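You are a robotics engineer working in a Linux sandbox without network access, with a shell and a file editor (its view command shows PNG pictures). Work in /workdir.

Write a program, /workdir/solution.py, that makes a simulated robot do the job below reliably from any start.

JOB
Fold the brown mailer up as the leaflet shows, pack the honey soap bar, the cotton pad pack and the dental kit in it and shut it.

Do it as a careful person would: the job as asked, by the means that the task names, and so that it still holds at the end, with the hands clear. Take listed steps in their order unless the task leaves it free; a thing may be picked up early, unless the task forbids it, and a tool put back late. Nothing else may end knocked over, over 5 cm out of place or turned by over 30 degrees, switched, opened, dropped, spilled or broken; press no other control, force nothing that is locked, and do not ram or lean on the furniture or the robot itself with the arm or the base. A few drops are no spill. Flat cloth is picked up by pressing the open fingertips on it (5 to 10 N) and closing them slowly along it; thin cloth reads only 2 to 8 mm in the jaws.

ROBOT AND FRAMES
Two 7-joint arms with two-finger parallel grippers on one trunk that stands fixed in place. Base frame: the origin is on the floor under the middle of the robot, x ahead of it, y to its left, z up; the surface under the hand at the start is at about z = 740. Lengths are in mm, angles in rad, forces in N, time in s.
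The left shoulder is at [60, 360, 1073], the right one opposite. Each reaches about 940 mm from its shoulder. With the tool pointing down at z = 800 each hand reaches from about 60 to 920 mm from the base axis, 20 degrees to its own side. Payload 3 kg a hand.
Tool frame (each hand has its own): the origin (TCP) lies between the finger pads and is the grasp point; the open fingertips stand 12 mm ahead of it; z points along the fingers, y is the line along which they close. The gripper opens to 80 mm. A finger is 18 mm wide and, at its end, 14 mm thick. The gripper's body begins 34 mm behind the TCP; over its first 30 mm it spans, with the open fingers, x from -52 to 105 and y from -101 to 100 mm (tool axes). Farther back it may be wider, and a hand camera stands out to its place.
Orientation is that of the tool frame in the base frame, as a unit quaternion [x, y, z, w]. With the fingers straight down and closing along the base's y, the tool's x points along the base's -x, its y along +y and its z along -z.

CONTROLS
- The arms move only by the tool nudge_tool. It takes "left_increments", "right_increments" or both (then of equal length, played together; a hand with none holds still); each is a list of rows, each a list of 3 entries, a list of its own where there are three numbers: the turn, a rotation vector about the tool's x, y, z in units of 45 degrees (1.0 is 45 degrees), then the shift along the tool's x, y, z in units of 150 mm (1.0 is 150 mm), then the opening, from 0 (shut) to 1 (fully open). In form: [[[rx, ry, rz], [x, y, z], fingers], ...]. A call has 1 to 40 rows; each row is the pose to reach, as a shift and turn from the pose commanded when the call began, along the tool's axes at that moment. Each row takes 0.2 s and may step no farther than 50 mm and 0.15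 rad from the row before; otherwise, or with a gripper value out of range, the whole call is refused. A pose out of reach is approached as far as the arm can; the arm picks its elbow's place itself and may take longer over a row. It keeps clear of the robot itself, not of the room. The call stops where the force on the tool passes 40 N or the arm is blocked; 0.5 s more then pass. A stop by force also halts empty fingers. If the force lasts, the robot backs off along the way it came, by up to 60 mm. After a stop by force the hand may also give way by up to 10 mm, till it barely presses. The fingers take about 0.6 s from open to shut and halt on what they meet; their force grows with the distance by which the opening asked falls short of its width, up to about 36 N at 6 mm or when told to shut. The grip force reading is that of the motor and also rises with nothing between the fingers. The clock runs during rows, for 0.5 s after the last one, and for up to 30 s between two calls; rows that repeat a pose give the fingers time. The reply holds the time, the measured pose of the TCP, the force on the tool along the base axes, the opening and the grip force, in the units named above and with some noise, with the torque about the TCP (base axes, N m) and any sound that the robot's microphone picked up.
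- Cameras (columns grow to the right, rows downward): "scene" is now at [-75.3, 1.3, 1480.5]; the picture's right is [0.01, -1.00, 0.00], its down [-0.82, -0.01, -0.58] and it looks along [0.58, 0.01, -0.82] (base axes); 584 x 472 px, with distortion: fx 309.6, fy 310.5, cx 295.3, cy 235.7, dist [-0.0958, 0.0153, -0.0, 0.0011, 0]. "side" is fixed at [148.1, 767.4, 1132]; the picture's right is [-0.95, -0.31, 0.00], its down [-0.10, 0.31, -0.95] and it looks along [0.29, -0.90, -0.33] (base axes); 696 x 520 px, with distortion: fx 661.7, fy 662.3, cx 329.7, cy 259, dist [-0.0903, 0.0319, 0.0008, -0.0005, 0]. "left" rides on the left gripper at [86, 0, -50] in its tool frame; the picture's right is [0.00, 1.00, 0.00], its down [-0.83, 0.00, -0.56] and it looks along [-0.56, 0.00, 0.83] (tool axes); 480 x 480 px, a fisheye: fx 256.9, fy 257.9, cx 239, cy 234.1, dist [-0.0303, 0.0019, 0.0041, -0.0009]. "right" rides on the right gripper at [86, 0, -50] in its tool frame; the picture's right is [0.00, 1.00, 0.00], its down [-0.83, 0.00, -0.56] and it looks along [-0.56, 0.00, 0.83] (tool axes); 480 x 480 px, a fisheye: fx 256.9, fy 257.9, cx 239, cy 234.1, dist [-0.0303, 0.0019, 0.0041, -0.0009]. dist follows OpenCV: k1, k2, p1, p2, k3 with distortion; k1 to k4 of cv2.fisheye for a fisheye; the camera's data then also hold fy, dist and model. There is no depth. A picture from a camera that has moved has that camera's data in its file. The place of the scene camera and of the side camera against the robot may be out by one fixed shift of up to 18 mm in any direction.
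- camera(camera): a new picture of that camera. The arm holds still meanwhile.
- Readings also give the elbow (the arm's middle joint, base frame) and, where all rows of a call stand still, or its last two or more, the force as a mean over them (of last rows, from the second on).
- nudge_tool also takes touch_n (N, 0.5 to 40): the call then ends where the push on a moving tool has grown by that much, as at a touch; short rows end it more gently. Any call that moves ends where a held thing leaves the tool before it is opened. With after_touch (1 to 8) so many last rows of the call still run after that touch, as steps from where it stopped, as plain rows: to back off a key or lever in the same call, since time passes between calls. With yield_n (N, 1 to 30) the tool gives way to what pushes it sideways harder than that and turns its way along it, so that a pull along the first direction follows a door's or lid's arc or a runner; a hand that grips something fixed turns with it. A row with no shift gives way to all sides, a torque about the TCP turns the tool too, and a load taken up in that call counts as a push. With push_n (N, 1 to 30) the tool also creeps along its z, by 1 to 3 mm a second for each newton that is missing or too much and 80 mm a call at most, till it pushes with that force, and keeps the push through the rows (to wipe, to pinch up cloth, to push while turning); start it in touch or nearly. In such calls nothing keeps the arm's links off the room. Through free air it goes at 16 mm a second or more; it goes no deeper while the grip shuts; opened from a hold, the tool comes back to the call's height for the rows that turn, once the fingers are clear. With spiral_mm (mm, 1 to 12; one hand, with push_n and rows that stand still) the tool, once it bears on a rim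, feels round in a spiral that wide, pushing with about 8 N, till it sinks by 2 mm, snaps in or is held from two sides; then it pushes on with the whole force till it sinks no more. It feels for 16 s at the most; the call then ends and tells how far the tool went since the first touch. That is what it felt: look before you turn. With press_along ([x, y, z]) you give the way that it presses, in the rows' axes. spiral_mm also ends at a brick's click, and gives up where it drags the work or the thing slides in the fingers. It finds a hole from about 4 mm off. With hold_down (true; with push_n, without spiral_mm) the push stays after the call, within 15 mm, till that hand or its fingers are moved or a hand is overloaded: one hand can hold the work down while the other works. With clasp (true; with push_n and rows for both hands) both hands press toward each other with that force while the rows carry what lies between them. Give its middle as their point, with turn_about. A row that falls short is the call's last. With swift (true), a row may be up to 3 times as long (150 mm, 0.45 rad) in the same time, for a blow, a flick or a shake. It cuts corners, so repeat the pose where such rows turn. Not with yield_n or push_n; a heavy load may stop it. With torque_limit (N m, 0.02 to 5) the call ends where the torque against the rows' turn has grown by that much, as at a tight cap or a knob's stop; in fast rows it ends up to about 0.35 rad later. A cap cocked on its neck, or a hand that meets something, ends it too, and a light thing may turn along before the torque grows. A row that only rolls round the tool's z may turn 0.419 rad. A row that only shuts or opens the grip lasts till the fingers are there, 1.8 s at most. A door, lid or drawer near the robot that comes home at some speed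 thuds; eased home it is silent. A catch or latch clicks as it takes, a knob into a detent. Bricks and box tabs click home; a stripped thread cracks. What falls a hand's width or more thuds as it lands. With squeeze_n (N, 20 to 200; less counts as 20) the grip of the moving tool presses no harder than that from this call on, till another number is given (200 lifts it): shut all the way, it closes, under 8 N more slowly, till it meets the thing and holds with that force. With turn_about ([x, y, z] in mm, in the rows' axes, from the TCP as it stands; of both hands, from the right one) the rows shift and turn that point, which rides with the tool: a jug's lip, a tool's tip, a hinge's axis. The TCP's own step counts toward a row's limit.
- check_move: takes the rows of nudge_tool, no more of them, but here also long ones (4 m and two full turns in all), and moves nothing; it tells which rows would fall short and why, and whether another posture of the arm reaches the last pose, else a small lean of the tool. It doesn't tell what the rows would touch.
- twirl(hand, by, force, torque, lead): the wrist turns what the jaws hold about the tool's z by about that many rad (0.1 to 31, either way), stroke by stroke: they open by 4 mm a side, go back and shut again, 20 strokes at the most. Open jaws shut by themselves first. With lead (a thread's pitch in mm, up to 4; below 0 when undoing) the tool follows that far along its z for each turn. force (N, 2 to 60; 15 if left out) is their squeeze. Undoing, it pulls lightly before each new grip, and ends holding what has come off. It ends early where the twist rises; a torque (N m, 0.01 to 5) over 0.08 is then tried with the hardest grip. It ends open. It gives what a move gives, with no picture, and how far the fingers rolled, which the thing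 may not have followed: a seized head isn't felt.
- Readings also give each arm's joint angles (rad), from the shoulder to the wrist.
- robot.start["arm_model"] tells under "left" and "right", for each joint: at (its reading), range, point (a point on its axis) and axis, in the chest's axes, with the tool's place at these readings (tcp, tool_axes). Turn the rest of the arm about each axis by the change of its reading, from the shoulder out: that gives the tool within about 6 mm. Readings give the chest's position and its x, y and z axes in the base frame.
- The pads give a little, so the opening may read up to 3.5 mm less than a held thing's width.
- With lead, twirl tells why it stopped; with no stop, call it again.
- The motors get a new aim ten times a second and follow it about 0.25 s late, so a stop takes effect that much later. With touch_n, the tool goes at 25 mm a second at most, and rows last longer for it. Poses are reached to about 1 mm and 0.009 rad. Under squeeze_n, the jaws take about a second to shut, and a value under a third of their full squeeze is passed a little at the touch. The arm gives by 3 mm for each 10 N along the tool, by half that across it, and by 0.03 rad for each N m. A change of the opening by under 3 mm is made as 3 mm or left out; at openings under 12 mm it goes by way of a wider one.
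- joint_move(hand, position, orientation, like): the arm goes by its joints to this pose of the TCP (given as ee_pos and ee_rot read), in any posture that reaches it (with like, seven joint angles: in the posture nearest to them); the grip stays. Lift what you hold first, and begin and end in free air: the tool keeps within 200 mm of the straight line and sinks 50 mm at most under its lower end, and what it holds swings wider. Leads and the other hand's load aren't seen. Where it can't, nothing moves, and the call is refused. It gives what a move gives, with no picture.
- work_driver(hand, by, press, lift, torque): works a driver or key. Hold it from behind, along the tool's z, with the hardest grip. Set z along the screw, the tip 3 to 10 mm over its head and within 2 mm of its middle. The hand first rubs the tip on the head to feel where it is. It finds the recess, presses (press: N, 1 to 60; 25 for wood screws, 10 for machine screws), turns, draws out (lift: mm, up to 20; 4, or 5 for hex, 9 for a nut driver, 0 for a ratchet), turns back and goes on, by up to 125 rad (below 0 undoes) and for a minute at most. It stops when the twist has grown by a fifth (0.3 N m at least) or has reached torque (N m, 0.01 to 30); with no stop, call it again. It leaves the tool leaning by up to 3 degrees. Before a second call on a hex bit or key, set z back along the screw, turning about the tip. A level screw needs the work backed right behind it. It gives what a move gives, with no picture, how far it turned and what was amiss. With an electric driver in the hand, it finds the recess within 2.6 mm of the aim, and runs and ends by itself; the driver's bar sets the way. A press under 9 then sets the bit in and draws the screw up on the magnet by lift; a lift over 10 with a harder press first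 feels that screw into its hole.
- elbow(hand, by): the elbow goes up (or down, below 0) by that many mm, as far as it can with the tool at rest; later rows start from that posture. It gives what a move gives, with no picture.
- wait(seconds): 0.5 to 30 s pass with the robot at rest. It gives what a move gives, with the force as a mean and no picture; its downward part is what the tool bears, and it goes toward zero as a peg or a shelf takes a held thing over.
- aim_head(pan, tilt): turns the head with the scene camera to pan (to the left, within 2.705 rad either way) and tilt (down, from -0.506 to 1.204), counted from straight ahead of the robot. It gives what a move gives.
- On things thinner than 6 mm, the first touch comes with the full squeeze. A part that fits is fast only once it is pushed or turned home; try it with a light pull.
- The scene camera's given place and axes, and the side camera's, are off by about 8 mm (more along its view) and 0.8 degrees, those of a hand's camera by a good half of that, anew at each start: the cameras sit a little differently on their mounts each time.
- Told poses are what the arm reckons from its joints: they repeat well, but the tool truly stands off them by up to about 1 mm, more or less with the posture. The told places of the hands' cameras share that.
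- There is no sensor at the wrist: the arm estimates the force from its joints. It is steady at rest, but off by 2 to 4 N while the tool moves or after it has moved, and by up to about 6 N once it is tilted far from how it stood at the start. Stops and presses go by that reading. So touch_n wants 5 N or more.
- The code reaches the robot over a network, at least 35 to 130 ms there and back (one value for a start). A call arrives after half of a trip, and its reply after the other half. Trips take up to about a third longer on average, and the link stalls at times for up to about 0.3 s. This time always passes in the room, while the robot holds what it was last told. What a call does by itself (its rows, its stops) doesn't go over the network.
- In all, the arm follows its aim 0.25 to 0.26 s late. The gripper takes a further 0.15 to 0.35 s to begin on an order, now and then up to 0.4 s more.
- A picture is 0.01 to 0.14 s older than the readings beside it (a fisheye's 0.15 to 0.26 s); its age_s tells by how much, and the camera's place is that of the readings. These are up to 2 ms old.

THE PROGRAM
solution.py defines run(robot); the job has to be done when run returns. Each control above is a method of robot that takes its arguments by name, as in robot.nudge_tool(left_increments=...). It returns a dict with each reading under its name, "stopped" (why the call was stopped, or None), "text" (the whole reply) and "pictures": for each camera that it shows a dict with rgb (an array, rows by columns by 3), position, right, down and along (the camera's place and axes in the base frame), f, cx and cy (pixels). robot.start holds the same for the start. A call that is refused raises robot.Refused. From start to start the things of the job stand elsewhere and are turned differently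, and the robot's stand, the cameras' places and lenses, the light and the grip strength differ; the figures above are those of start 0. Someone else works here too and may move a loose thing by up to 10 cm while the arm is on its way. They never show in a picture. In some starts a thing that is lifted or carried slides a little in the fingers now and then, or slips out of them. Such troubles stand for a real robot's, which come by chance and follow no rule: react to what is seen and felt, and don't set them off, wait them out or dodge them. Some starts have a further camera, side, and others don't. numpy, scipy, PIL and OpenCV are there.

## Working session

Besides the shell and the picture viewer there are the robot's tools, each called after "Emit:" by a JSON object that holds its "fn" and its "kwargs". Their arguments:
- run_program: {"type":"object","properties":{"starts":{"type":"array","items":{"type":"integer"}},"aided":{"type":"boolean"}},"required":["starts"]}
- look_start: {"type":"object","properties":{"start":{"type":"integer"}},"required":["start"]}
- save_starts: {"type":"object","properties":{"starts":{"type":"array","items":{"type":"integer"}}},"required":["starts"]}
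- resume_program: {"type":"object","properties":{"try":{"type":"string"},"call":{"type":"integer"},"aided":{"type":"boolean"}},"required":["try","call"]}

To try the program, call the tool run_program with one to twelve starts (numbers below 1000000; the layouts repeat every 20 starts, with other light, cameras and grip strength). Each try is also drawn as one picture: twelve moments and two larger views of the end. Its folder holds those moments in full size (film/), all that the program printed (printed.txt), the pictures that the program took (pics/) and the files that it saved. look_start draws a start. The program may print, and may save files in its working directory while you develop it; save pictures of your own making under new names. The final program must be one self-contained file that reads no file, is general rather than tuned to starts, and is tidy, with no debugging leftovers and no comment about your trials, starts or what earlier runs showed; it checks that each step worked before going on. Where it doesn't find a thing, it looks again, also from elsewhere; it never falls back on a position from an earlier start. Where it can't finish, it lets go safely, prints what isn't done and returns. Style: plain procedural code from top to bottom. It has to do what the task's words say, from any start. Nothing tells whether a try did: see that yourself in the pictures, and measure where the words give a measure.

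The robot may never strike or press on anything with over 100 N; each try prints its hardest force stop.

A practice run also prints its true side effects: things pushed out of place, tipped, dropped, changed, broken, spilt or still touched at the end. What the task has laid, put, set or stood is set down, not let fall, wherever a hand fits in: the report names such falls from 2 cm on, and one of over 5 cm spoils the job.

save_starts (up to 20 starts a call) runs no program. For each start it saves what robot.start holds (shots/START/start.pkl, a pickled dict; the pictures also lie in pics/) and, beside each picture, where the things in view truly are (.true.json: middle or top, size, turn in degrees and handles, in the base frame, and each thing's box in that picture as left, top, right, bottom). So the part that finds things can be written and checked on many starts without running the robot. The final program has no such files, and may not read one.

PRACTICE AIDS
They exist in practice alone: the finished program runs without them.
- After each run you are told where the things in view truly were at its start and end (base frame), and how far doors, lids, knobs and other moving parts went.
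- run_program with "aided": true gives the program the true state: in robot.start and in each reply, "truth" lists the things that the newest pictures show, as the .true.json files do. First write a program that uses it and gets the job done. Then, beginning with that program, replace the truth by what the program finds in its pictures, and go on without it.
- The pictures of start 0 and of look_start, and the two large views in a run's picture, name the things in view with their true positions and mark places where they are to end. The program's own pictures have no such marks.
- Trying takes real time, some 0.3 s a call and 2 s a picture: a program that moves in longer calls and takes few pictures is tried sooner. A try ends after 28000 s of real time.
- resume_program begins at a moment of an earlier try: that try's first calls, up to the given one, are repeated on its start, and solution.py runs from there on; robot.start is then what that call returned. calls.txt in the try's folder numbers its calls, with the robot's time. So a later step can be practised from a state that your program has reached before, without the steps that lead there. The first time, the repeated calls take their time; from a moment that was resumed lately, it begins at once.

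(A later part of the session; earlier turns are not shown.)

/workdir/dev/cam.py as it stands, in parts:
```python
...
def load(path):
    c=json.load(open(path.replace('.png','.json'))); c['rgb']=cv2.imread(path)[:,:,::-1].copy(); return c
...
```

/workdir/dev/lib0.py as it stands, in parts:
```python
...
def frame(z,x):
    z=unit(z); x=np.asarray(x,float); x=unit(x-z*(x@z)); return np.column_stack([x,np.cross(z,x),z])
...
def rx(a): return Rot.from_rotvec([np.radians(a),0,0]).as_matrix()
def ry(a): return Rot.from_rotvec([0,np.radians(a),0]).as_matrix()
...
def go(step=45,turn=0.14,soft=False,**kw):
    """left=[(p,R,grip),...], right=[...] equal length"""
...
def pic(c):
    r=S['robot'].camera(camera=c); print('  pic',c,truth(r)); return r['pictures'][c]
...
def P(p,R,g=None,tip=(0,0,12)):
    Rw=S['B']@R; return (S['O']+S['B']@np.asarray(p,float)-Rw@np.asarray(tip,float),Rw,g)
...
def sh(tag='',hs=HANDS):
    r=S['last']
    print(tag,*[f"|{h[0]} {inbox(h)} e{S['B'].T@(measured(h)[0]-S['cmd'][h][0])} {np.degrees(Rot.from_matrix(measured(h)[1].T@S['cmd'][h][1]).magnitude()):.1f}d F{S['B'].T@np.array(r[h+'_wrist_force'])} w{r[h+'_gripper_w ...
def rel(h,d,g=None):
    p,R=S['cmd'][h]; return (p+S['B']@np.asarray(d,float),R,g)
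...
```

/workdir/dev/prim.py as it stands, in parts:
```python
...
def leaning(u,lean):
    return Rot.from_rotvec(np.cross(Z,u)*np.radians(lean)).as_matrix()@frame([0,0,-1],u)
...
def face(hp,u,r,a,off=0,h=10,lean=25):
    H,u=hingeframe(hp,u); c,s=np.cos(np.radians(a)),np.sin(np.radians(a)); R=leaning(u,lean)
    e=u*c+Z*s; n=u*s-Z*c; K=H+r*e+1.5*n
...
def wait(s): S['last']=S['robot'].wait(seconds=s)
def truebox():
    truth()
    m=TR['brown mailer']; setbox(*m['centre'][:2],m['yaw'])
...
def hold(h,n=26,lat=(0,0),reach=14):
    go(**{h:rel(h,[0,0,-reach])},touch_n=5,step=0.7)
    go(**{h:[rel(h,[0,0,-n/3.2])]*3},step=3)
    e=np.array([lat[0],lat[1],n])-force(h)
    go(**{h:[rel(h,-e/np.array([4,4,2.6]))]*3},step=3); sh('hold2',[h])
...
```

```bash
cd /workdir && ls dev runs | head -80
```

```text
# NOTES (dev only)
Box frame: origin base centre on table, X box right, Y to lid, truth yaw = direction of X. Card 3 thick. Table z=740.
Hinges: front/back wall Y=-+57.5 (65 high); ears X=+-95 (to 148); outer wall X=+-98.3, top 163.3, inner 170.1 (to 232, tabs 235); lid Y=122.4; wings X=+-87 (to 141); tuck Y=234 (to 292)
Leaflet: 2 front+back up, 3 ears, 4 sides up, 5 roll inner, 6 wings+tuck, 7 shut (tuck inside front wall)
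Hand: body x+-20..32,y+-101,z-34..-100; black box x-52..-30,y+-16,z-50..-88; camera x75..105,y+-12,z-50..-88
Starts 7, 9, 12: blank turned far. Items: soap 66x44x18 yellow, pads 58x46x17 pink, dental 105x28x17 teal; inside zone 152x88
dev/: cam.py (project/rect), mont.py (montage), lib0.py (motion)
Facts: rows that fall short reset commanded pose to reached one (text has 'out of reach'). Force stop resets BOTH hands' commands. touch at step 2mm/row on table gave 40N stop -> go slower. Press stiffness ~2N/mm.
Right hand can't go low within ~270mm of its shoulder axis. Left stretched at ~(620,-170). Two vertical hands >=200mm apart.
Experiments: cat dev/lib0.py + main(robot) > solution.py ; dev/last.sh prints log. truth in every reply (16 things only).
Run 007: friction lift of flat edge WORKS (closed vertical finger side face, tip z~1, preload>=2mm; lateral stiffness 2.3N/mm) but holder must press the BASE panel itself (else weakest crease bends). push_n+hold_down holds well. touch step .7mm/row, touch_n 5 OK.
Ideas: gripping a raised panel & turning about its hinge needs no holder (table reacts). Side wall roll: pinch double wall to click. Tuck flap must be >=106deg to enter. Dental kit along X needs lid bent back (test range).
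dev:
cam.py
exp010.py
geom_truth.py
kin.py
last.sh
lib0.py
main_exp.py
mk.sh
mont.py
prim.py

runs:
002_start0
003_start0
004_start18
005_start10
006_start10
007_start10
008_start10
009_start9
010_start9
011_start9
012_start9
013_start9
014_start9
015_start9
016_start9
017_start9
018_start9
019_start9
020_start9
021_start9
022_start9
023_start9
024_start9
025_start9
026_start9
027_start9
028_start9
029_start9
030_start9
031_start9
```

```bash
cd /workdir && cat dev/lib0.py dev/prim.py dev/main_exp.py dev/mk.sh dev/last.sh
```

```text
import numpy as np, cv2, time, pickle
from scipy.spatial.transform import Rotation as Rot
np.set_printoptions(precision=1, suppress=True, linewidth=200)
HANDS=('left','right')
S={}
def init(robot):
    S['robot']=robot; S['last']=robot.start; S['cmd']={}; S['grip']={}
    for h in HANDS:
        S['cmd'][h]=measured(h); S['grip'][h]=robot.start[h+'_gripper_width']
def measured(h):
    r=S['last']; return np.array(r[h+'_ee_pos'],float), Rot.from_quat(r[h+'_ee_rot']).as_matrix()
def unit(v):
    v=np.asarray(v,float); return v/np.linalg.norm(v)
def frame(z,x):
    z=unit(z); x=np.asarray(x,float); x=unit(x-z*(x@z)); return np.column_stack([x,np.cross(z,x),z])
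def rz(a): return Rot.from_rotvec([0,0,np.radians(a)]).as_matrix()
def rx(a): return Rot.from_rotvec([np.radians(a),0,0]).as_matrix()
def ry(a): return Rot.from_rotvec([0,np.radians(a),0]).as_matrix()
DOWN=frame([0,0,-1],[-1,0,0])
class Stop(Exception): pass
def go(step=45,turn=0.14,soft=False,**kw):
    """left=[(p,R,grip),...], right=[...] equal length"""
    ways={h:kw.pop(h) for h in HANDS if h in kw}
    ways={h:(w if isinstance(w,list) else [w]) for h,w in ways.items()}
    n=max(len(w) for w in ways.values())
    cur={h:(*S['cmd'][h],S['grip'][h]) for h in ways}
    rows={h:[] for h in ways}
    for i in range(n):
        nxt={}
        for h,w in ways.items():
            t=tuple(w[min(i,len(w)-1)])+(None,None)
            nxt[h]=tuple(cur[h][k] if t[k] is None else t[k] for k in range(3))
        rv={h:Rot.from_matrix(cur[h][1].T@nxt[h][1]).as_rotvec() for h in ways}
        m=max(1,*[int(np.ceil(max(np.linalg.norm(nxt[h][0]-cur[h][0])/step,np.linalg.norm(rv[h])/turn)-1e-6)) for h in ways])
        for h in ways:
            for k in range(1,m+1):
                s=k/m
                rows[h].append((cur[h][0]+(np.asarray(nxt[h][0],float)-cur[h][0])*s,cur[h][1]@Rot.from_rotvec(rv[h]*s).as_matrix(),cur[h][2]+(nxt[h][2]-cur[h][2])*s))
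            cur[h]=rows[h][-1]
    N=len(next(iter(rows.values())))
    for a in range(0,N,40):
        args={}
        for h in ways:
            p0,R0=S['cmd'][h]
            args[h+'_increments']=[[list(map(float,Rot.from_matrix(R0.T@R).as_rotvec()/(np.pi/4))),list(map(float,R0.T@(p-p0)/150)),float(np.clip(g/80,0,1))] for p,R,g in rows[h][a:a+40]]
        r=S['last']=S['robot'].nudge_tool(**args,**kw)
        for h in ways:
            p,R,g=rows[h][min(a+40,N)-1]
            S['grip'][h]=g
            short=np.linalg.norm(measured(h)[0]-p)>12 or Rot.from_matrix(measured(h)[1].T@R).magnitude()>0.08
            if short and not r['stopped']: print('SHORT',h,measured(h)[0]-p,Rot.from_matrix(measured(h)[1].T@R).magnitude(),r[h+'_joint angles'])
            S['cmd'][h]=measured(h) if (short or r['stopped'] or 'push_n' in kw or 'yield_n' in kw) else (p,R)
        for l in r['text'].split('\n'):
            if not l.startswith(('clock','left_','right_','chest','head','left joints','right joints','stops so')) and l[30:90] not in S.setdefault('seen',set()):
                print('NOTE',l); S['seen'].add(l[30:90] if 'as much as' in l else 'x')
        if r['stopped']:
            if not soft and not ('touch_n' in kw and 'as much as' in r['text']): raise Stop(r['stopped'])
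            break
        if short and not soft and 'push_n' not in kw: raise Stop('short')
    return r
def show(tag=''):
    r=S['last']
    print(tag,'t=%.1f'%r['clock'],*[f"| {h[0]} {np.array(r[h+'_ee_pos'])} err {measured(h)[0]-S['cmd'][h][0]} {np.degrees(Rot.from_matrix(measured(h)[1].T@S['cmd'][h][1]).magnitude()):.1f}d F {np.array(r[h+'_wrist_force'])} w {r[h+'_gripper_width']} g {r[h+'_grip_force']}" for h in HANDS])
TR={}
SHORT={'front wall':'F','back wall':'B','lid':'L','tuck flap':'T','left front ear':'lfe','right front ear':'rfe','left back ear':'lbe','right back ear':'rbe','left outer wall':'lo','left wall top':'lt','left inner wall':'li','right outer wall':'ro','right wall top':'rt','right inner wall':'ri','left lid wing':'lw','right lid wing':'rw'}
def truth(r=None):
    r=r or S['last']; T={t['name']:t for t in r.get('truth',[])}; TR.update(T)
    s=' '.join(f"{v}={T['brown mailer '+k]['now']:.0f}" for k,v in SHORT.items() if 'brown mailer '+k in T)
    m=T.get('brown mailer')
    return s+(f" M{[int(v) for v in m['centre']]} y{m['yaw']:.0f} t{m['tilt']}" if m else '')
def pic(c):
    r=S['robot'].camera(camera=c); print('  pic',c,truth(r)); return r['pictures'][c]
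def setbox(x,y,yaw):
    S['O']=np.array([x,y,740.]); S['B']=rz(yaw)
def P(p,R,g=None,tip=(0,0,12)):
    Rw=S['B']@R; return (S['O']+S['B']@np.asarray(p,float)-Rw@np.asarray(tip,float),Rw,g)
def inbox(h,tip=(0,0,12)):
    p,R=measured(h); return S['B'].T@(p+R@np.asarray(tip,float)-S['O'])
def sh(tag='',hs=HANDS):
    r=S['last']
    print(tag,*[f"|{h[0]} {inbox(h)} e{S['B'].T@(measured(h)[0]-S['cmd'][h][0])} {np.degrees(Rot.from_matrix(measured(h)[1].T@S['cmd'][h][1]).magnitude()):.1f}d F{S['B'].T@np.array(r[h+'_wrist_force'])} w{r[h+'_gripper_width']:.0f}" for h in hs],truth())
def rel(h,d,g=None):
    p,R=S['cmd'][h]; return (p+S['B']@np.asarray(d,float),R,g)
def run(robot):
    import sys, traceback
    init(robot); out=sys.stdout; sys.stdout=open('log.txt','w')
    try: main(robot)
    except Exception: print(traceback.format_exc()[-700:]); sh('end')
    sys.stdout.close(); sys.stdout=out
SIDE=(-9,0,12)
def hingeframe(hp,u):
    return np.array([hp[0],hp[1],1.5]),np.array([u[0],u[1],0.])
Z=np.array([0,0,1.])
def leaning(u,lean):
    return Rot.from_rotvec(np.cross(Z,u)*np.radians(lean)).as_matrix()@frame([0,0,-1],u)
def press(h,n=24):
    return go(**{h:[rel(h,[0,0,0])]*8},push_n=n,hold_down=True,press_along=list(S['cmd'][h][1].T@[0,0,-1.]))
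def pry(h,hp,u,r0,top,pre,nst=1,R=None,tip=SIDE,g=0,zt=0.7,k=0):
    H,u=hingeframe(hp,u); R=leaning(u,0) if R is None else R
    def at(a,rr,dz=0):
        c,s=np.cos(np.radians(a)),np.sin(np.radians(a))
        return P(H+(rr-k*a)*(u*c+Z*s)+(zt-1.5+dz)*(Z*c-u*s),R,g,tip=tip)
    go(**{h:at(0,r0+7,5)},step=20); go(**{h:at(0,r0+3)},step=3)
    go(**{h:[at(0,r0-pre)]*3},step=1.2); sh('pre',[h])
    a1=np.degrees(14/r0)
    go(**{h:[at(a,r0-pre) for a in np.linspace(0,a1,4)[1:]]},step=2); sh('lift',[h])
    for i in range(nst):
        go(**{h:[at(a,r0-pre) for a in np.linspace(a1+(top-a1)*i/nst,a1+(top-a1)*(i+1)/nst,max(2,int(top/nst/3)+1))[1:]]},step=5)
        sh(f'pry',[h])
def face(hp,u,r,a,off=0,h=10,lean=25):
    H,u=hingeframe(hp,u); c,s=np.cos(np.radians(a)),np.sin(np.radians(a)); R=leaning(u,lean)
    e=u*c+Z*s; n=u*s-Z*c; K=H+r*e+1.5*n
    return P(K+h*(R[:,2] if a<90-lean else -e)+off*u,R,tip=SIDE)
def ang(n): truth(); return TR['brown mailer '+n]['now']
def wait(s): S['last']=S['robot'].wait(seconds=s)
def truebox():
    truth()
    m=TR['brown mailer']; setbox(*m['centre'][:2],m['yaw'])
def force(h): return S['B'].T@np.array(S['last'][h+'_wrist_force'])
def hold(h,n=26,lat=(0,0),reach=14):
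    go(**{h:rel(h,[0,0,-reach])},touch_n=5,step=0.7)
    go(**{h:[rel(h,[0,0,-n/3.2])]*3},step=3)
    e=np.array([lat[0],lat[1],n])-force(h)
    go(**{h:[rel(h,-e/np.array([4,4,2.6]))]*3},step=3); sh('hold2',[h])
def defl(h): return S['B'].T@(measured(h)[0]-S['cmd'][h][0])
def pry2(h,hp,u,r0,top,want,R,tip,g,zt,k=0,lift=12):
    H,u=hingeframe(hp,u)
    def at(a,rr,dz=0):
        c,s=np.cos(np.radians(a)),np.sin(np.radians(a))
        return P(H+rr*(u*c+Z*s)+(zt-1.5+dz)*(Z*c-u*s),R,g,tip=tip)
    go(**{h:at(0,r0+7,5)},step=20); go(**{h:at(0,r0+4)},step=3); r=r0+2; d=0
    for i in range(8):
        r-=np.clip((want-d)*1.2,0.5,2.5); go(**{h:at(0,r)},step=1.3); d=defl(h)@u
        if d>want-0.4: break
    a=0; da=np.degrees(lift/r0)
    while True:
        c,s=np.cos(np.radians(a)),np.sin(np.radians(a)); e=u*c+Z*s
        d=defl(h)@e; f=force(h)@e
        print(f'a {a:.0f} r {r:.1f} d {d:.1f} f {f:.1f}',truth())
        if a>=top: break
        r+=np.clip(d-want,-2,1.5)
        go(**{h:[at(a+da*i/3,r-k*a*da*i/3) for i in (1,2,3)]},step=2.5 if a==0 else 5); r-=k*a*da; a+=da
def main(robot):
    setbox(530,-155,-162); F=np.array([0,-1.,0]); L=['left']; R=['right']
    RP=rx(-4)@frame([0,0,-1],[-1,0,0])
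    go(right=[P([0,300,60],RP,60,(0,30,12))])
    go(left=[P([0,-70,120],leaning(F,25),70),P([0,-15,45],leaning(F,25),70),P([0,-15,12],leaning(F,25),70)]); sh('in',L)
    hold('left',26,(0,-3))
    pry2('right',(0,57.5),-F,235,42,2.2,RP,(0,30,12),60,1.1,k=0.004,lift=20)
    go(right=rel('right',[0,110,0]),step=15); sh('rel',R)
    def b(Y,z): return P([0,Y,z],leaning(-F,min(58,28.5+np.degrees(np.arcsin(min(1,(z-4)/130))))),0,SIDE)
    go(right=[b(320,60),b(305,16)])
    for Y,z in ((280,20),(268,60),(250,100),(222,135),(190,130),(160,100),(135,70),(110,58),(85,56),(60,55),(40,52),(26,45)):
        go(right=b(Y,z),step=12); sh(f'{Y},{z}',R)
    sh('end'); pic('scene'); pic('side'); wait(15)
    go(right=[b(60,55),b(110,58)],step=15); sh('rest',R)
#!/bin/bash
# usage: dev/mk.sh < main.py
cat > /workdir/dev/main_exp.py
cat /workdir/dev/lib0.py /workdir/dev/prim.py /workdir/dev/main_exp.py > /workdir/solution.py
python3 -m py_compile /workdir/solution.py
#!/bin/bash
d=$(ls -d /workdir/runs/*/ | sort | tail -${1:-1} | head -1); echo $d; grep -v '^\.\.\.\.' $(find $d -name log.txt) | grep -v 'changed by as much as was asked' | sed -E 's/ [a-zA-Z]+=-?0( |$)/ /g; s/ [a-zA-Z]+=-?0( |$)/ /g; s/ [a-zA-Z]+=-?0( |$)/ /g; s/ +/ /g; s/\[ /[/g'
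```

View /workdir/start0/pics/000_scene.png

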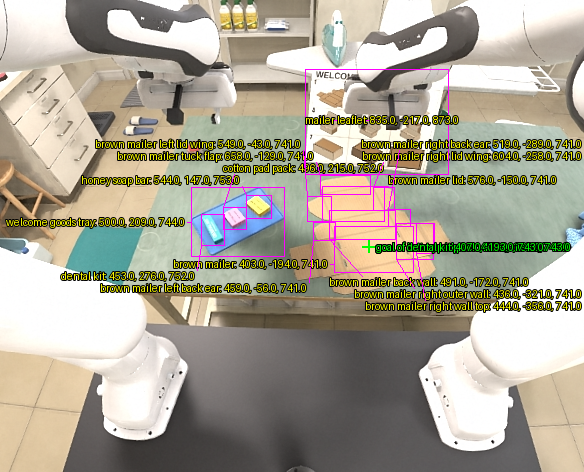

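```bash
cd /workdir
python3 - <<'E'
import json,glob,numpy as np
for s in range(20):
    T={}
    for f in glob.glob(f'shots/{s}/pics/*.true.json'):
        d=json.load(open(f)); d=d if isinstance(d,list) else d.get('things',d)
        for t in d: T[t['name']]=t
    m=T['brown mailer']; tr=T.get('welcome goods tray'); lf=T.get('mailer leaflet')
    g=lambda t:(np.round(t.get('centre',t.get('top'))[:2]).astype(int).tolist(),round(t['yaw'])) if t else None
    print(s,g(m),'tray',g(tr),'leaf',g(lf),[ (k,g(v)[0]) for k,v in T.items() if not k.startswith(('brown','goal','welcome','mailer','honey','cotton','dental'))])
E
cat dev/kin.py
```

```text
0 ([403, -194], -76) tray ([500, 209], 35) leaf ([835, -217], -96) []
1 ([409, -166], -62) tray ([487, 200], 142) leaf None []
2 ([403, -296], -85) tray ([439, 83], 94) leaf None []
3 ([557, -254], -83) tray ([650, 74], 95) leaf None []
4 ([509, -272], -71) tray ([607, 108], 114) leaf None []
5 ([519, -173], -116) tray None leaf None []
6 ([553, -140], -65) tray ([574, 218], 26) leaf None []
7 ([587, -199], 142) tray ([482, 159], 161) leaf None []
8 ([452, -193], -95) tray ([530, 152], -87) leaf None []
9 ([530, -153], -162) tray ([464, 206], 142) leaf None []
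10 ([471, -48], -88) tray ([483, 299], 89) leaf ([913, -124], -74) []
11 ([511, -179], -110) tray None leaf None []
12 ([475, -120], 143) tray ([432, 251], 72) leaf None []
13 ([430, -127], -110) tray ([514, 267], -44) leaf None []
14 ([459, -182], -101) tray ([518, 206], -128) leaf ([864, -258], -99) []
15 ([509, -188], -111) tray ([545, 136], -74) leaf None []
16 ([506, -288], -90) tray ([452, 90], 177) leaf None []
17 ([493, -246], -80) tray ([537, 153], 105) leaf None []
18 ([505, -161], -86) tray ([571, 170], -109) leaf None []
19 ([499, -199], -103) tray ([494, 174], 177) leaf ([910, -198], -73) []
import numpy as np, pickle
from scipy.spatial.transform import Rotation as Rot
M=pickle.load(open('/workdir/shots/0/start.pkl','rb'))['arm_model']
def rot(a,t):
    K=np.array([[0,-a[2],a[1]],[a[2],0,-a[0]],[-a[1],a[0],0]]); return np.eye(3)+np.sin(t)*K+(1-np.cos(t))*K@K
class Arm:
    def __init__(s,h):
        m=M[h]; s.h=h; s.at=np.array(m['at']); s.lo,s.hi=np.array(m['range']).T
        s.pt=np.array(m['point'])+[0,0,1073]; s.ax=np.array(m['axis']); s.ax/=np.linalg.norm(s.ax,axis=1)[:,None]
        s.tcp=np.array(m['tcp'])+[0,0,1073]; s.R=np.array(m['tool_axes']).T
    def fk(s,q):
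        R=np.eye(3); t=np.zeros(3); P=[];A=[];T=[]
        for i in range(7):
            p=R@s.pt[i]+t; a=R@s.ax[i]; P.append(p);A.append(a)
            Q=rot(a,q[i]-s.at[i]); R=Q@R; t=Q@(t-p)+p; T.append((R,t))
        return R@s.tcp+t,R@s.R,np.array(P),np.array(A)
    def ik(s,p,R,q,it=40,pull=0.15):
        q=q.copy(); mid=(s.lo+s.hi)/2; half=(s.hi-s.lo)/2
        for k in range(it):
            x,Rx,P,A=s.fk(q); e=np.r_[(p-x)/300,Rot.from_matrix(R@Rx.T).as_rotvec()]
            J=np.vstack([np.cross(A,x-P).T/300,A.T]); Ji=J.T@np.linalg.inv(J@J.T+1e-4*np.eye(6))
            u=(q-mid)/half; g=-u**7*3-np.array([0,0,.3*q[2],0,0,0,0])
            dq=Ji@e+(np.eye(7)-Ji@J)@g*pull*(k<it-4)
            q=np.clip(q+dq*min(1,0.3/(abs(dq).max()+1e-9)),s.lo,s.hi)
        x,Rx,_,_=s.fk(q)
        return q,np.linalg.norm(p-x)+300*Rot.from_matrix(R@Rx.T).magnitude()
    def margin(s,q): return np.minimum(q-s.lo,s.hi-q)
    def solve(s,p,R):
        best=None
        for q7 in (-2.8,-0.8,1.2):
            q=s.at.copy(); q[6]=q7
            q,e=s.ik(p,R,q)
            sc=s.margin(q).min()-e
            if best is None or sc>best[0]: best=(sc,q,e)
        return best[1:]
ARM={h:Arm(h) for h in ('left','right')}
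```

```bash
cd /workdir && ls runs/024_start9 runs/024_start9/* | head -30; cat runs/024_start9/calls.txt | cut -c1-150 | head -24; sed -n '/^def main/,$p' runs/024_start9/solution.py 2>/dev/null; grep -v '^\.\.\.\.' $(find runs/024_start9 -name log.txt) | head -30 | cut -c1-220; python3 - <<'E'
import json
d=json.load(open('/workdir/shots/18/pics/000_scene.true.json')) if False else None
import glob
f=sorted(glob.glob('/workdir/shots/18/pics/*.true.json')); print(f)
d=json.load(open(f[-1])); d=d if isinstance(d,list) else d.get('things',d)
print(d[0]); print(d[3])
E
```

```text
runs/024_start9/calls.txt
runs/024_start9/film.png
runs/024_start9/log.txt
runs/024_start9/printed.txt
runs/024_start9/solution.py

runs/024_start9:
calls.txt
film
film.png
log.txt
pics
printed.txt
solution.py

runs/024_start9/film:
00_0s.png
01_7s.png
02_14s.png
03_21s.png
04_27s.png
05_43s.png
06_43s.png
07_48s.png
08_48s.png
09_54s.png
10_59s.png
11_63s.png

runs/024_start9/pics:
1 4.3 s nudge_tool
2 6.9 s nudge_tool
3 8.3 s nudge_tool
4 9.4 s nudge_tool
5 9.5 s camera
6 10.5 s nudge_tool
7 11.7 s nudge_tool
8 14.0 s nudge_tool
9 16.4 s nudge_tool
10 20.5 s nudge_tool
11 22.2 s nudge_tool
12 27.4 s nudge_tool
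13 42.9 s wait
14 45.7 s nudge_tool
15 48.2 s nudge_tool
16 48.2 s camera
17 50.0 s nudge_tool
18 52.4 s nudge_tool
19 53.7 s nudge_tool
20 55.0 s nudge_tool
21 55.8 s nudge_tool
22 57.0 s nudge_tool
23 59.2 s nudge_tool
24 61.5 s nudge_tool
def main(robot):
    setbox(530,-153,-162); F=np.array([0,-1.,0]); L=['left']; R=['right']
    go(right=[P([0,27,150],leaning(-F,30),70),P([0,27,12],leaning(-F,30),70)],left=[P([0,-145,150],leaning(F,0),0),P([0,-140,15],leaning(F,0),0)])
    hold('right',18,(0,3)); pic('left')
    pry('left',(0,-57.5),F,65,56,4.5)
    f=lambda *a,**k: face((0,-57.5),F,65,*a,**k)
    go(left=[rel('left',[0,-30,0]),f(22,10)])
    go(left=[f(a) for a in range(22,133,5)]); sh('over'); wait(15)
    go(left=[f(a) for a in range(130,60,-10)]+[f(65,15),P([0,-130,150],leaning(F,25))]); sh('rest',L)
    go(right=[P([0,40,60],leaning(-F,28)),P([0,310,60],leaning(-F,0),0),P([0,310,15],leaning(-F,0),0)]); truebox()
    pic('scene')
    go(left=[P([0,-70,120],leaning(F,25),70),P([0,-15,45],leaning(F,25),70),P([0,-15,12],leaning(F,25),70)]); sh('in',L)
    hold('left',18,(0,-3))
    pry('right',(0,57.5),-F,235,36,4,8,k=0.15)
    go(right=rel('right',[0,60,0]),step=15); sh('rel',R); pic('scene')
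NOTE stopped in row 10 (right hand): the force on the tool changed by as much as was asked; the commanded pose now lies on the row's line, as far along as the tool got
hold2 |r [ 0.3 26.9  7.4] e[-1.2  0.5  6.6] 0.2d F[ 3.4  0.7 19.6] w69 F=0 B=0 L=-0 lfe=0 rfe=0 lbe=0 rbe=0 lo=0 lt=-0 ro=0 rt=-0 M[530, -153, 741] y-162 t0
  pic left F=0 B=0 L=-0 lfe=0 rfe=0 lbe=0 rbe=0 lo=0 lt=-0 ro=0 rt=-0 M[530, -153, 741] y-162 t0
pre |l [  -0.9 -130.     0.6] e[-0.9 -3.  -0.1] 0.3d F[ 0.3 -6.1  1.7] w0 F=-0 B=0 L=0 lfe=0 rfe=0 lbe=0 rbe=0 lo=0 lt=-0 ro=0 rt=-0 M[530, -154, 741] y-162 t0
lift |l [  -0.7 -129.1   11.5] e[-0.7 -3.2 -2.1] 0.6d F[-1.7 -9.  -1.7] w0 F=10 B=0 L=0 lfe=0 rfe=0 lbe=0 rbe=0 lo=0 lt=-0 ro=0 rt=-0 M[530, -154, 742] y-162 t0
pry |l [  -0.8 -104.4   52.4] e[-0.8 -3.4  1.2] 0.4d F[  0.2 -11.2   6.3] w0 F=53 B=0 L=-0 lfe=0 rfe=0 lbe=0 rbe=0 lo=0 lt=-0 ro=0 rt=-0 M[531, -155, 741] y-162 t0
over |l [ -0.6 -29.6  42.1] e[-0.5  0.4  2.6] 0.4d F[-0.5 -2.6  4.3] w0 |r [-0.2 28.8  7.2] e[-1.8  2.5  6.4] 0.2d F[-0.2  3.4 16. ] w69 F=129 B=0 L=-0 lfe=0 rfe=0 lbe=0 rbe=0 lo=0 lt=-0 ro=0 rt=-0 M[531, -155, 741] y-16
rest |l [  -0.5 -130.9  149.2] e[-0.4 -0.9 -0.8] 0.5d F[-1.8 -2.3  0.4] w0 F=76 B=0 L=-0 lfe=0 rfe=0 lbe=0 rbe=0 lo=0 lt=-0 ro=0 rt=-0 M[531, -155, 741] y-162 t0
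  pic scene F=76 B=-0 L=0 T=0 lfe=0 rfe=0 lbe=0 lo=0 ro=0 lw=0 rw=0 M[530, -155, 742] y-162 t0
in |l [ -0.3 -15.   12.7] e[-0.2  0.1  0.7] 0.4d F[-0.4 -2.   1.2] w70 F=76 B=-0 L=0 T=0 lfe=0 rfe=0 lbe=0 rbe=0 lo=0 lt=-0 ro=0 M[530, -155, 742] y-162 t0
NOTE stopped in row 9 (left hand): the force on the tool changed by as much as was asked; the commanded pose now lies on the row's line, as far along as the tool got
hold2 |l [ -0.8 -14.9   6.9] e[-0.4  0.9  8.3] 0.6d F[ 0.4 -4.3 15. ] w70 F=76 B=-0 L=0 T=-0 lfe=0 rfe=0 lbe=0 rbe=0 lo=0 lt=-0 ro=0 M[530, -155, 741] y-162 t0
pre |r [  1.  301.    0.2] e[ 1.   3.5 -0.5] 0.4d F[-2.2 10.8  2.1] w0 F=76 B=-0 L=0 T=-0 lfe=0 rfe=0 lbe=0 rbe=0 lo=0 ro=0 lw=0 M[530, -154, 741] y-162 t0
lift |r [  0.9 299.8  12.4] e[ 0.9  3.2 -2. ] 0.4d F[-1.8  8.7  0.7] w0 F=76 B=2 L=2 T=-0 lfe=0 rfe=0 lbe=0 rbe=0 lo=0 ro=0 lw=0 M[530, -154, 741] y-162 t0
NOTE stopped in row 3 (left hand): the force on the tool passed its limit at 40 N (the readings are from after the stop); the commanded pose is now the measured one
 File "solution.py", line 108, in pry
    go(**{h:[at(a,r0-pre) for a in np.linspace(a1+(top-a1)*i/nst,a1+(top-a1)*(i+1)/nst,max(2,int(top/nst/3)+1))[1:]]},step=5)
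    ~~^^^^^^^^^^^^^^^^^^^^^^^^^^^^^^^^^^^^^^^^^^^^^^^^^^^^^^^^^^^^^^^^^^^^^^^^^^^^^^^^^^^^^^^^^^^^^^^^^^^^^^^^^^^^^^^^^^^^^^^
  File "solution.py", line 57, in go
    if not soft and not ('touch_n' in kw and 'as much as' in r['text']): raise Stop(r['stopped'])
                                                                         ^^^^^^^^^^^^^^^^^^^^^^^^
<run_path>.Stop: stopped in row 3 (left hand): the force on the tool passed its limit at 40 N (the readings are from after the stop); the commanded pose is now the measured one

end |l [ -0.6 -16.    7.2] e[-0.3 -0.   8.7] 0.4d F[ 0.7 -1.9  1.9] w70 |r [  0.9 299.1  18. ] e[0. 0. 0.] 0.0d F[-2.5  0.6 -0.7] w0 F=76 B=0 L=-0 T=0 lfe=0 rfe=0 lbe=0 rbe=0 lo=0 lt=-0 ro=0 M[530, -154, 741] y-162 t0
['/workdir/shots/18/pics/000_left.true.json', '/workdir/shots/18/pics/000_right.true.json', '/workdir/shots/18/pics/000_scene.true.json', '/workdir/shots/18/pics/000_side.true.json']
{'name': 'brown mailer', 'centre': [505.0, -161.0, 741.0], 'size': [196.0, 115.0, 3.0], 'yaw': -86.0, 'tilt': 0, 'foot_top_z': [740.0, 743.0], 'box': [263, 313, 374, 382]}
{'name': 'cotton pad pack', 'centre': [578.0, 167.0, 752.0], 'size': [58.0, 46.0, 17.0], 'yaw': -106.0, 'tilt': 0, 'foot_top_z': [744.0, 761.0], 'box': [275, 251, 298, 270]}
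```

```bash
cd /workdir && cat >> dev/prim.py <<'E'
XV=np.array([1.,0,0]); YV=np.array([0,1.,0])
SG={'left':-1,'right':1}
def pinch_local(h,phi,X=70,out=20,r=46):
    """TCP and axes in the base panel's frame for a pinch on the front wall at fold angle phi"""
    s=SG[h]; e=np.array([0,-np.cos(np.radians(phi)),np.sin(np.radians(phi))]); o=np.radians(out)
    return np.array([s*X,-57.5,1.5])+r*e, frame(-(e*np.cos(o)+s*XV*np.sin(o)),s*XV)
def pinch(h,phi,g,piv=(0,0,0),Q=np.eye(3),d=(0,0,0),**k):
    p,R=pinch_local(h,phi,**k); piv=np.asarray(piv,float)
    return P(piv+Q@(p-piv)+d,Q@R,g,tip=(0,0,0))
E
dev/mk.sh <<'E'
def main(robot):
    truebox(); F=np.array([0,-1.,0]); L=['left']; R=['right']
    go(right=[P([0,27,150],leaning(-F,30),70),P([0,27,12],leaning(-F,30),70)],left=[P([-100,-145,200],leaning(F,0),0),P([-40,-145,60],leaning(F,0),0)])
    go(left=P([2,-140,15],leaning(F,0),0))
    hold('right',18,(0,3))
    pry('left',(2,-57.5),F,65,56,4.5)
    f=lambda *a,**k: face((0,-57.5),F,65,*a,**k)
    go(left=[rel('left',[0,-30,0]),f(22,10)])
    go(left=[f(a) for a in range(22,133,5)]); sh('over'); wait(1)
    go(left=[f(a) for a in range(130,60,-10)]+[f(65,15),P([-150,-130,170],leaning(F,10))]); sh('rest',L)
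    go(right=[P([0,40,100],leaning(-F,28)),P([120,20,160],leaning(XV,20),50)]); truebox()
    go(right=[pinch('right',70,50,r=110),pinch('right',70,50)]); sh('around',R)
    go(right=[pinch('right',70,0)]*4); sh('pinched',R)
    go(right=[pinch('right',a,0) for a in (80,90)]); sh('90',R)
    pic('scene')
    RH=leaning(YV,0); RH=ry(10)@RH
    go(left=[P([-150,0,170],leaning(-XV,0),0),P([-110,102,130],RH,0),P([-50,102,40],RH,0),P([-50,102,12],RH,0)]); sh('in')
    hold('left',20)
    def flip(t): return pinch('right',max(90,t)-t,0,piv=(0,57.5,1.5),Q=rx(-t),d=(0,0,-1.5*min(1,t/60)))
    for t in (10,20,30,45,60):
        go(right=[flip(a) for a in np.linspace(t-10,t,4)[1:]]); sh(f'flip{t}')
    pic('scene')
    go(left=[rel('left',[0,15,30]),P([-200,110,200],RH)])
    for t in (70,80,90,100,110,120,130):
        go(right=[flip(a) for a in np.linspace(t-10,t,3)[1:]]); sh(f'flip{t}',R)
    pic('scene'); wait(15)
    for t in (100,70,40,10,0):
        go(right=[flip(a) for a in np.linspace(t+(30 if t else 10),t,6)[1:]]); sh(f'back{t}',R)
    pic('scene')
E
```

```text
(no output)
```

Emit:
{"fn": "run_program", "kwargs": {"starts": [18], "aided": true}}

```text
start 18: the program ran to its end; ended at 4 s after 1 calls; force stops 0; side effects: none; picture: runs/032_start18/film.png
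truly, at the start (base frame, mm): brown mailer middle [505.0, -161.0, 741.0], turned -86.0 degrees; honey soap bar middle [500.0, 195.0, 753.0], turned -99.0 degrees; brown mailer inside top [509.0, -160.0, 743.0], turned -86.0 degrees; cotton pad pack middle [578.0, 167.0, 752.0], turned -106.0 degrees; dental kit middle [648.0, 143.0, 752.0], turned -112.0 degrees; brown mailer right back ear middle [603.0, -274.0, 741.0], turned to 0.0 degrees (shut 90.0, open 0.0); brown mailer right outer wall middle [515.0, -291.0, 741.0], turned to -0.0 degrees (shut 90.0, open 0.0); brown mailer right wall top middle [518.0, -327.0, 741.0], turned to 0.0 degrees (shut 90.0, open 0.0); brown mailer back wall middle [595.0, -154.0, 741.0], turned to -0.0 degrees (shut 90.0, open 0.0); brown mailer right inner wall middle [520.0, -362.0, 741.0], turned to 0.0 degrees (shut 90.0, open 0.0); brown mailer right lid wing middle [692.0, -258.0, 741.0], turned to 0.0 degrees (shut 90.0, open 0.0); brown mailer right front ear middle [426.0, -288.0, 741.0], turned to -0.0 degrees (shut 90.0, open 0.0); welcome goods tray middle [571.0, 170.0, 744.0], turned -109.0 degrees; brown mailer lid middle [683.0, -147.0, 741.0], turned to -0.0 degrees (shut 90.0, open 0.0); brown mailer front wall middle [415.0, -168.0, 741.0], turned to 0.0 degrees (shut 90.0, open 0.0); brown mailer left back ear middle [584.0, -34.0, 741.0], turned to 0.0 degrees (shut 90.0, open 0.0)
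truly, at the end (base frame, mm): brown mailer middle [505.0, -161.0, 741.0], turned -86.0 degrees; honey soap bar middle [500.0, 195.0, 753.0], turned -99.0 degrees; brown mailer inside top [509.0, -160.0, 743.0], turned -86.0 degrees; cotton pad pack middle [578.0, 167.0, 752.0], turned -106.0 degrees; dental kit middle [648.0, 143.0, 752.0], turned -112.0 degrees; brown mailer back wall middle [595.0, -154.0, 741.0], turned to -0.0 degrees (shut 90.0, open 0.0); brown mailer right back ear middle [603.0, -274.0, 741.0], turned to 0.0 degrees (shut 90.0, open 0.0); brown mailer right outer wall middle [515.0, -291.0, 741.0], turned to -0.0 degrees (shut 90.0, open 0.0); brown mailer front wall middle [415.0, -168.0, 741.0], turned to 0.0 degrees (shut 90.0, open 0.0); brown mailer right wall top middle [518.0, -327.0, 741.0], turned to 0.0 degrees (shut 90.0, open 0.0); brown mailer lid middle [683.0, -147.0, 741.0], turned to -0.0 degrees (shut 90.0, open 0.0); brown mailer right front ear middle [426.0, -288.0, 741.0], turned to -0.0 degrees (shut 90.0, open 0.0); brown mailer left inner wall middle [489.0, 41.0, 741.0], turned to 0.0 degrees (shut 90.0, open 0.0); brown mailer left wall top middle [492.0, 6.0, 741.0], turned to 0.0 degrees (shut 90.0, open 0.0); brown mailer right lid wing middle [692.0, -258.0, 741.0], turned to 0.0 degrees (shut 90.0, open 0.0); brown mailer left front ear middle [407.0, -47.0, 741.0], turned to -0.0 degrees (shut 90.0, open 0.0)
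truly, parts that move: brown mailer right back ear turns from 90 (shut) to 0 (open) degrees: 0 at the start, 0 to 0 on the way, 0 at the end; brown mailer right outer wall turns from 90 (shut) to 0 (open) degrees: -0 at the start, -0 to -0 on the way, -0 at the end; brown mailer right wall top turns from 90 (shut) to 0 (open) degrees: 0 at the start, 0 to 0 on the way, 0 at the end; brown mailer back wall turns from 90 (shut) to 0 (open) degrees: -0 at the start, -0 to -0 on the way, -0 at the end; brown mailer right inner wall turns from 90 (shut) to 0 (open) degrees: 0 at the start, 0 to 0 on the way, 0 at the end; brown mailer right lid wing turns from 90 (shut) to 0 (open) degrees: 0 at the start, 0 to 0 on the way, 0 at the end; brown mailer right front ear turns from 90 (shut) to 0 (open) degrees: -0 at the start, -0 to -0 on the way, -0 at the end; brown mailer lid turns from 90 (shut) to 0 (open) degrees: -0 at the start, -0 to -0 on the way, -0 at the end
```

```bash
cd /workdir; dev/last.sh | cut -c1-260
```

```text
/workdir/runs/032_start18/
NOTE left hand out of reach, approached as far as the arm can: row 16 (row 16: the arm would meet the other arm; short by 9.0 mm and 0.0 rad)
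NOTE right hand out of reach, approached as far as the arm can: row 16 (row 16: the arm would meet the other arm; short by 5.0 mm and 0.122 rad)
NOTE stopped in row 16 (left hand): the arm was blocked (arm near the other arm); the commanded pose is now the measured one
on.py", line 154, in main
 go(right=[P([0,27,150],leaning(-F,30),70),P([0,27,12],leaning(-F,30),70)],left=[P([-100,-145,200],leaning(F,0),0),P([-40,-145,60],leaning(F,0),0)])
 ~~^^^^^^^^^^^^^^^^^^^^^^^^^^^^^^^^^^^^^^^^^^^^^^^^^^^^^^^^^^^^^^^^^^^^^^^^^^^^^^^^^^^^^^^^^^^^^^^^^^^^^^^^^^^^^^^^^^^^^^^^^^^^^^^^^^^^^^^^^^^^^^^^^
 File "solution.py", line 57, in go
 if not soft and not ('touch_n' in kw and 'as much as' in r['text']): raise Stop(r['stopped'])
 ^^^^^^^^^^^^^^^^^^^^^^^^
<run_path>.Stop: stopped in row 16 (left hand): the arm was blocked (arm near the other arm); the commanded pose is now the measured one

end |l [-187.1 -63. 224.3] e[0. 0. 0.] 0.0d F[0.6 1.3 -0.8] w22 |r [36.6 33.7 173.7] e[0. 0. 0.] 0.0d F[-1.5 0.3 0.1] w74 li=0 M[505, -161, 741] y-86 t0
```

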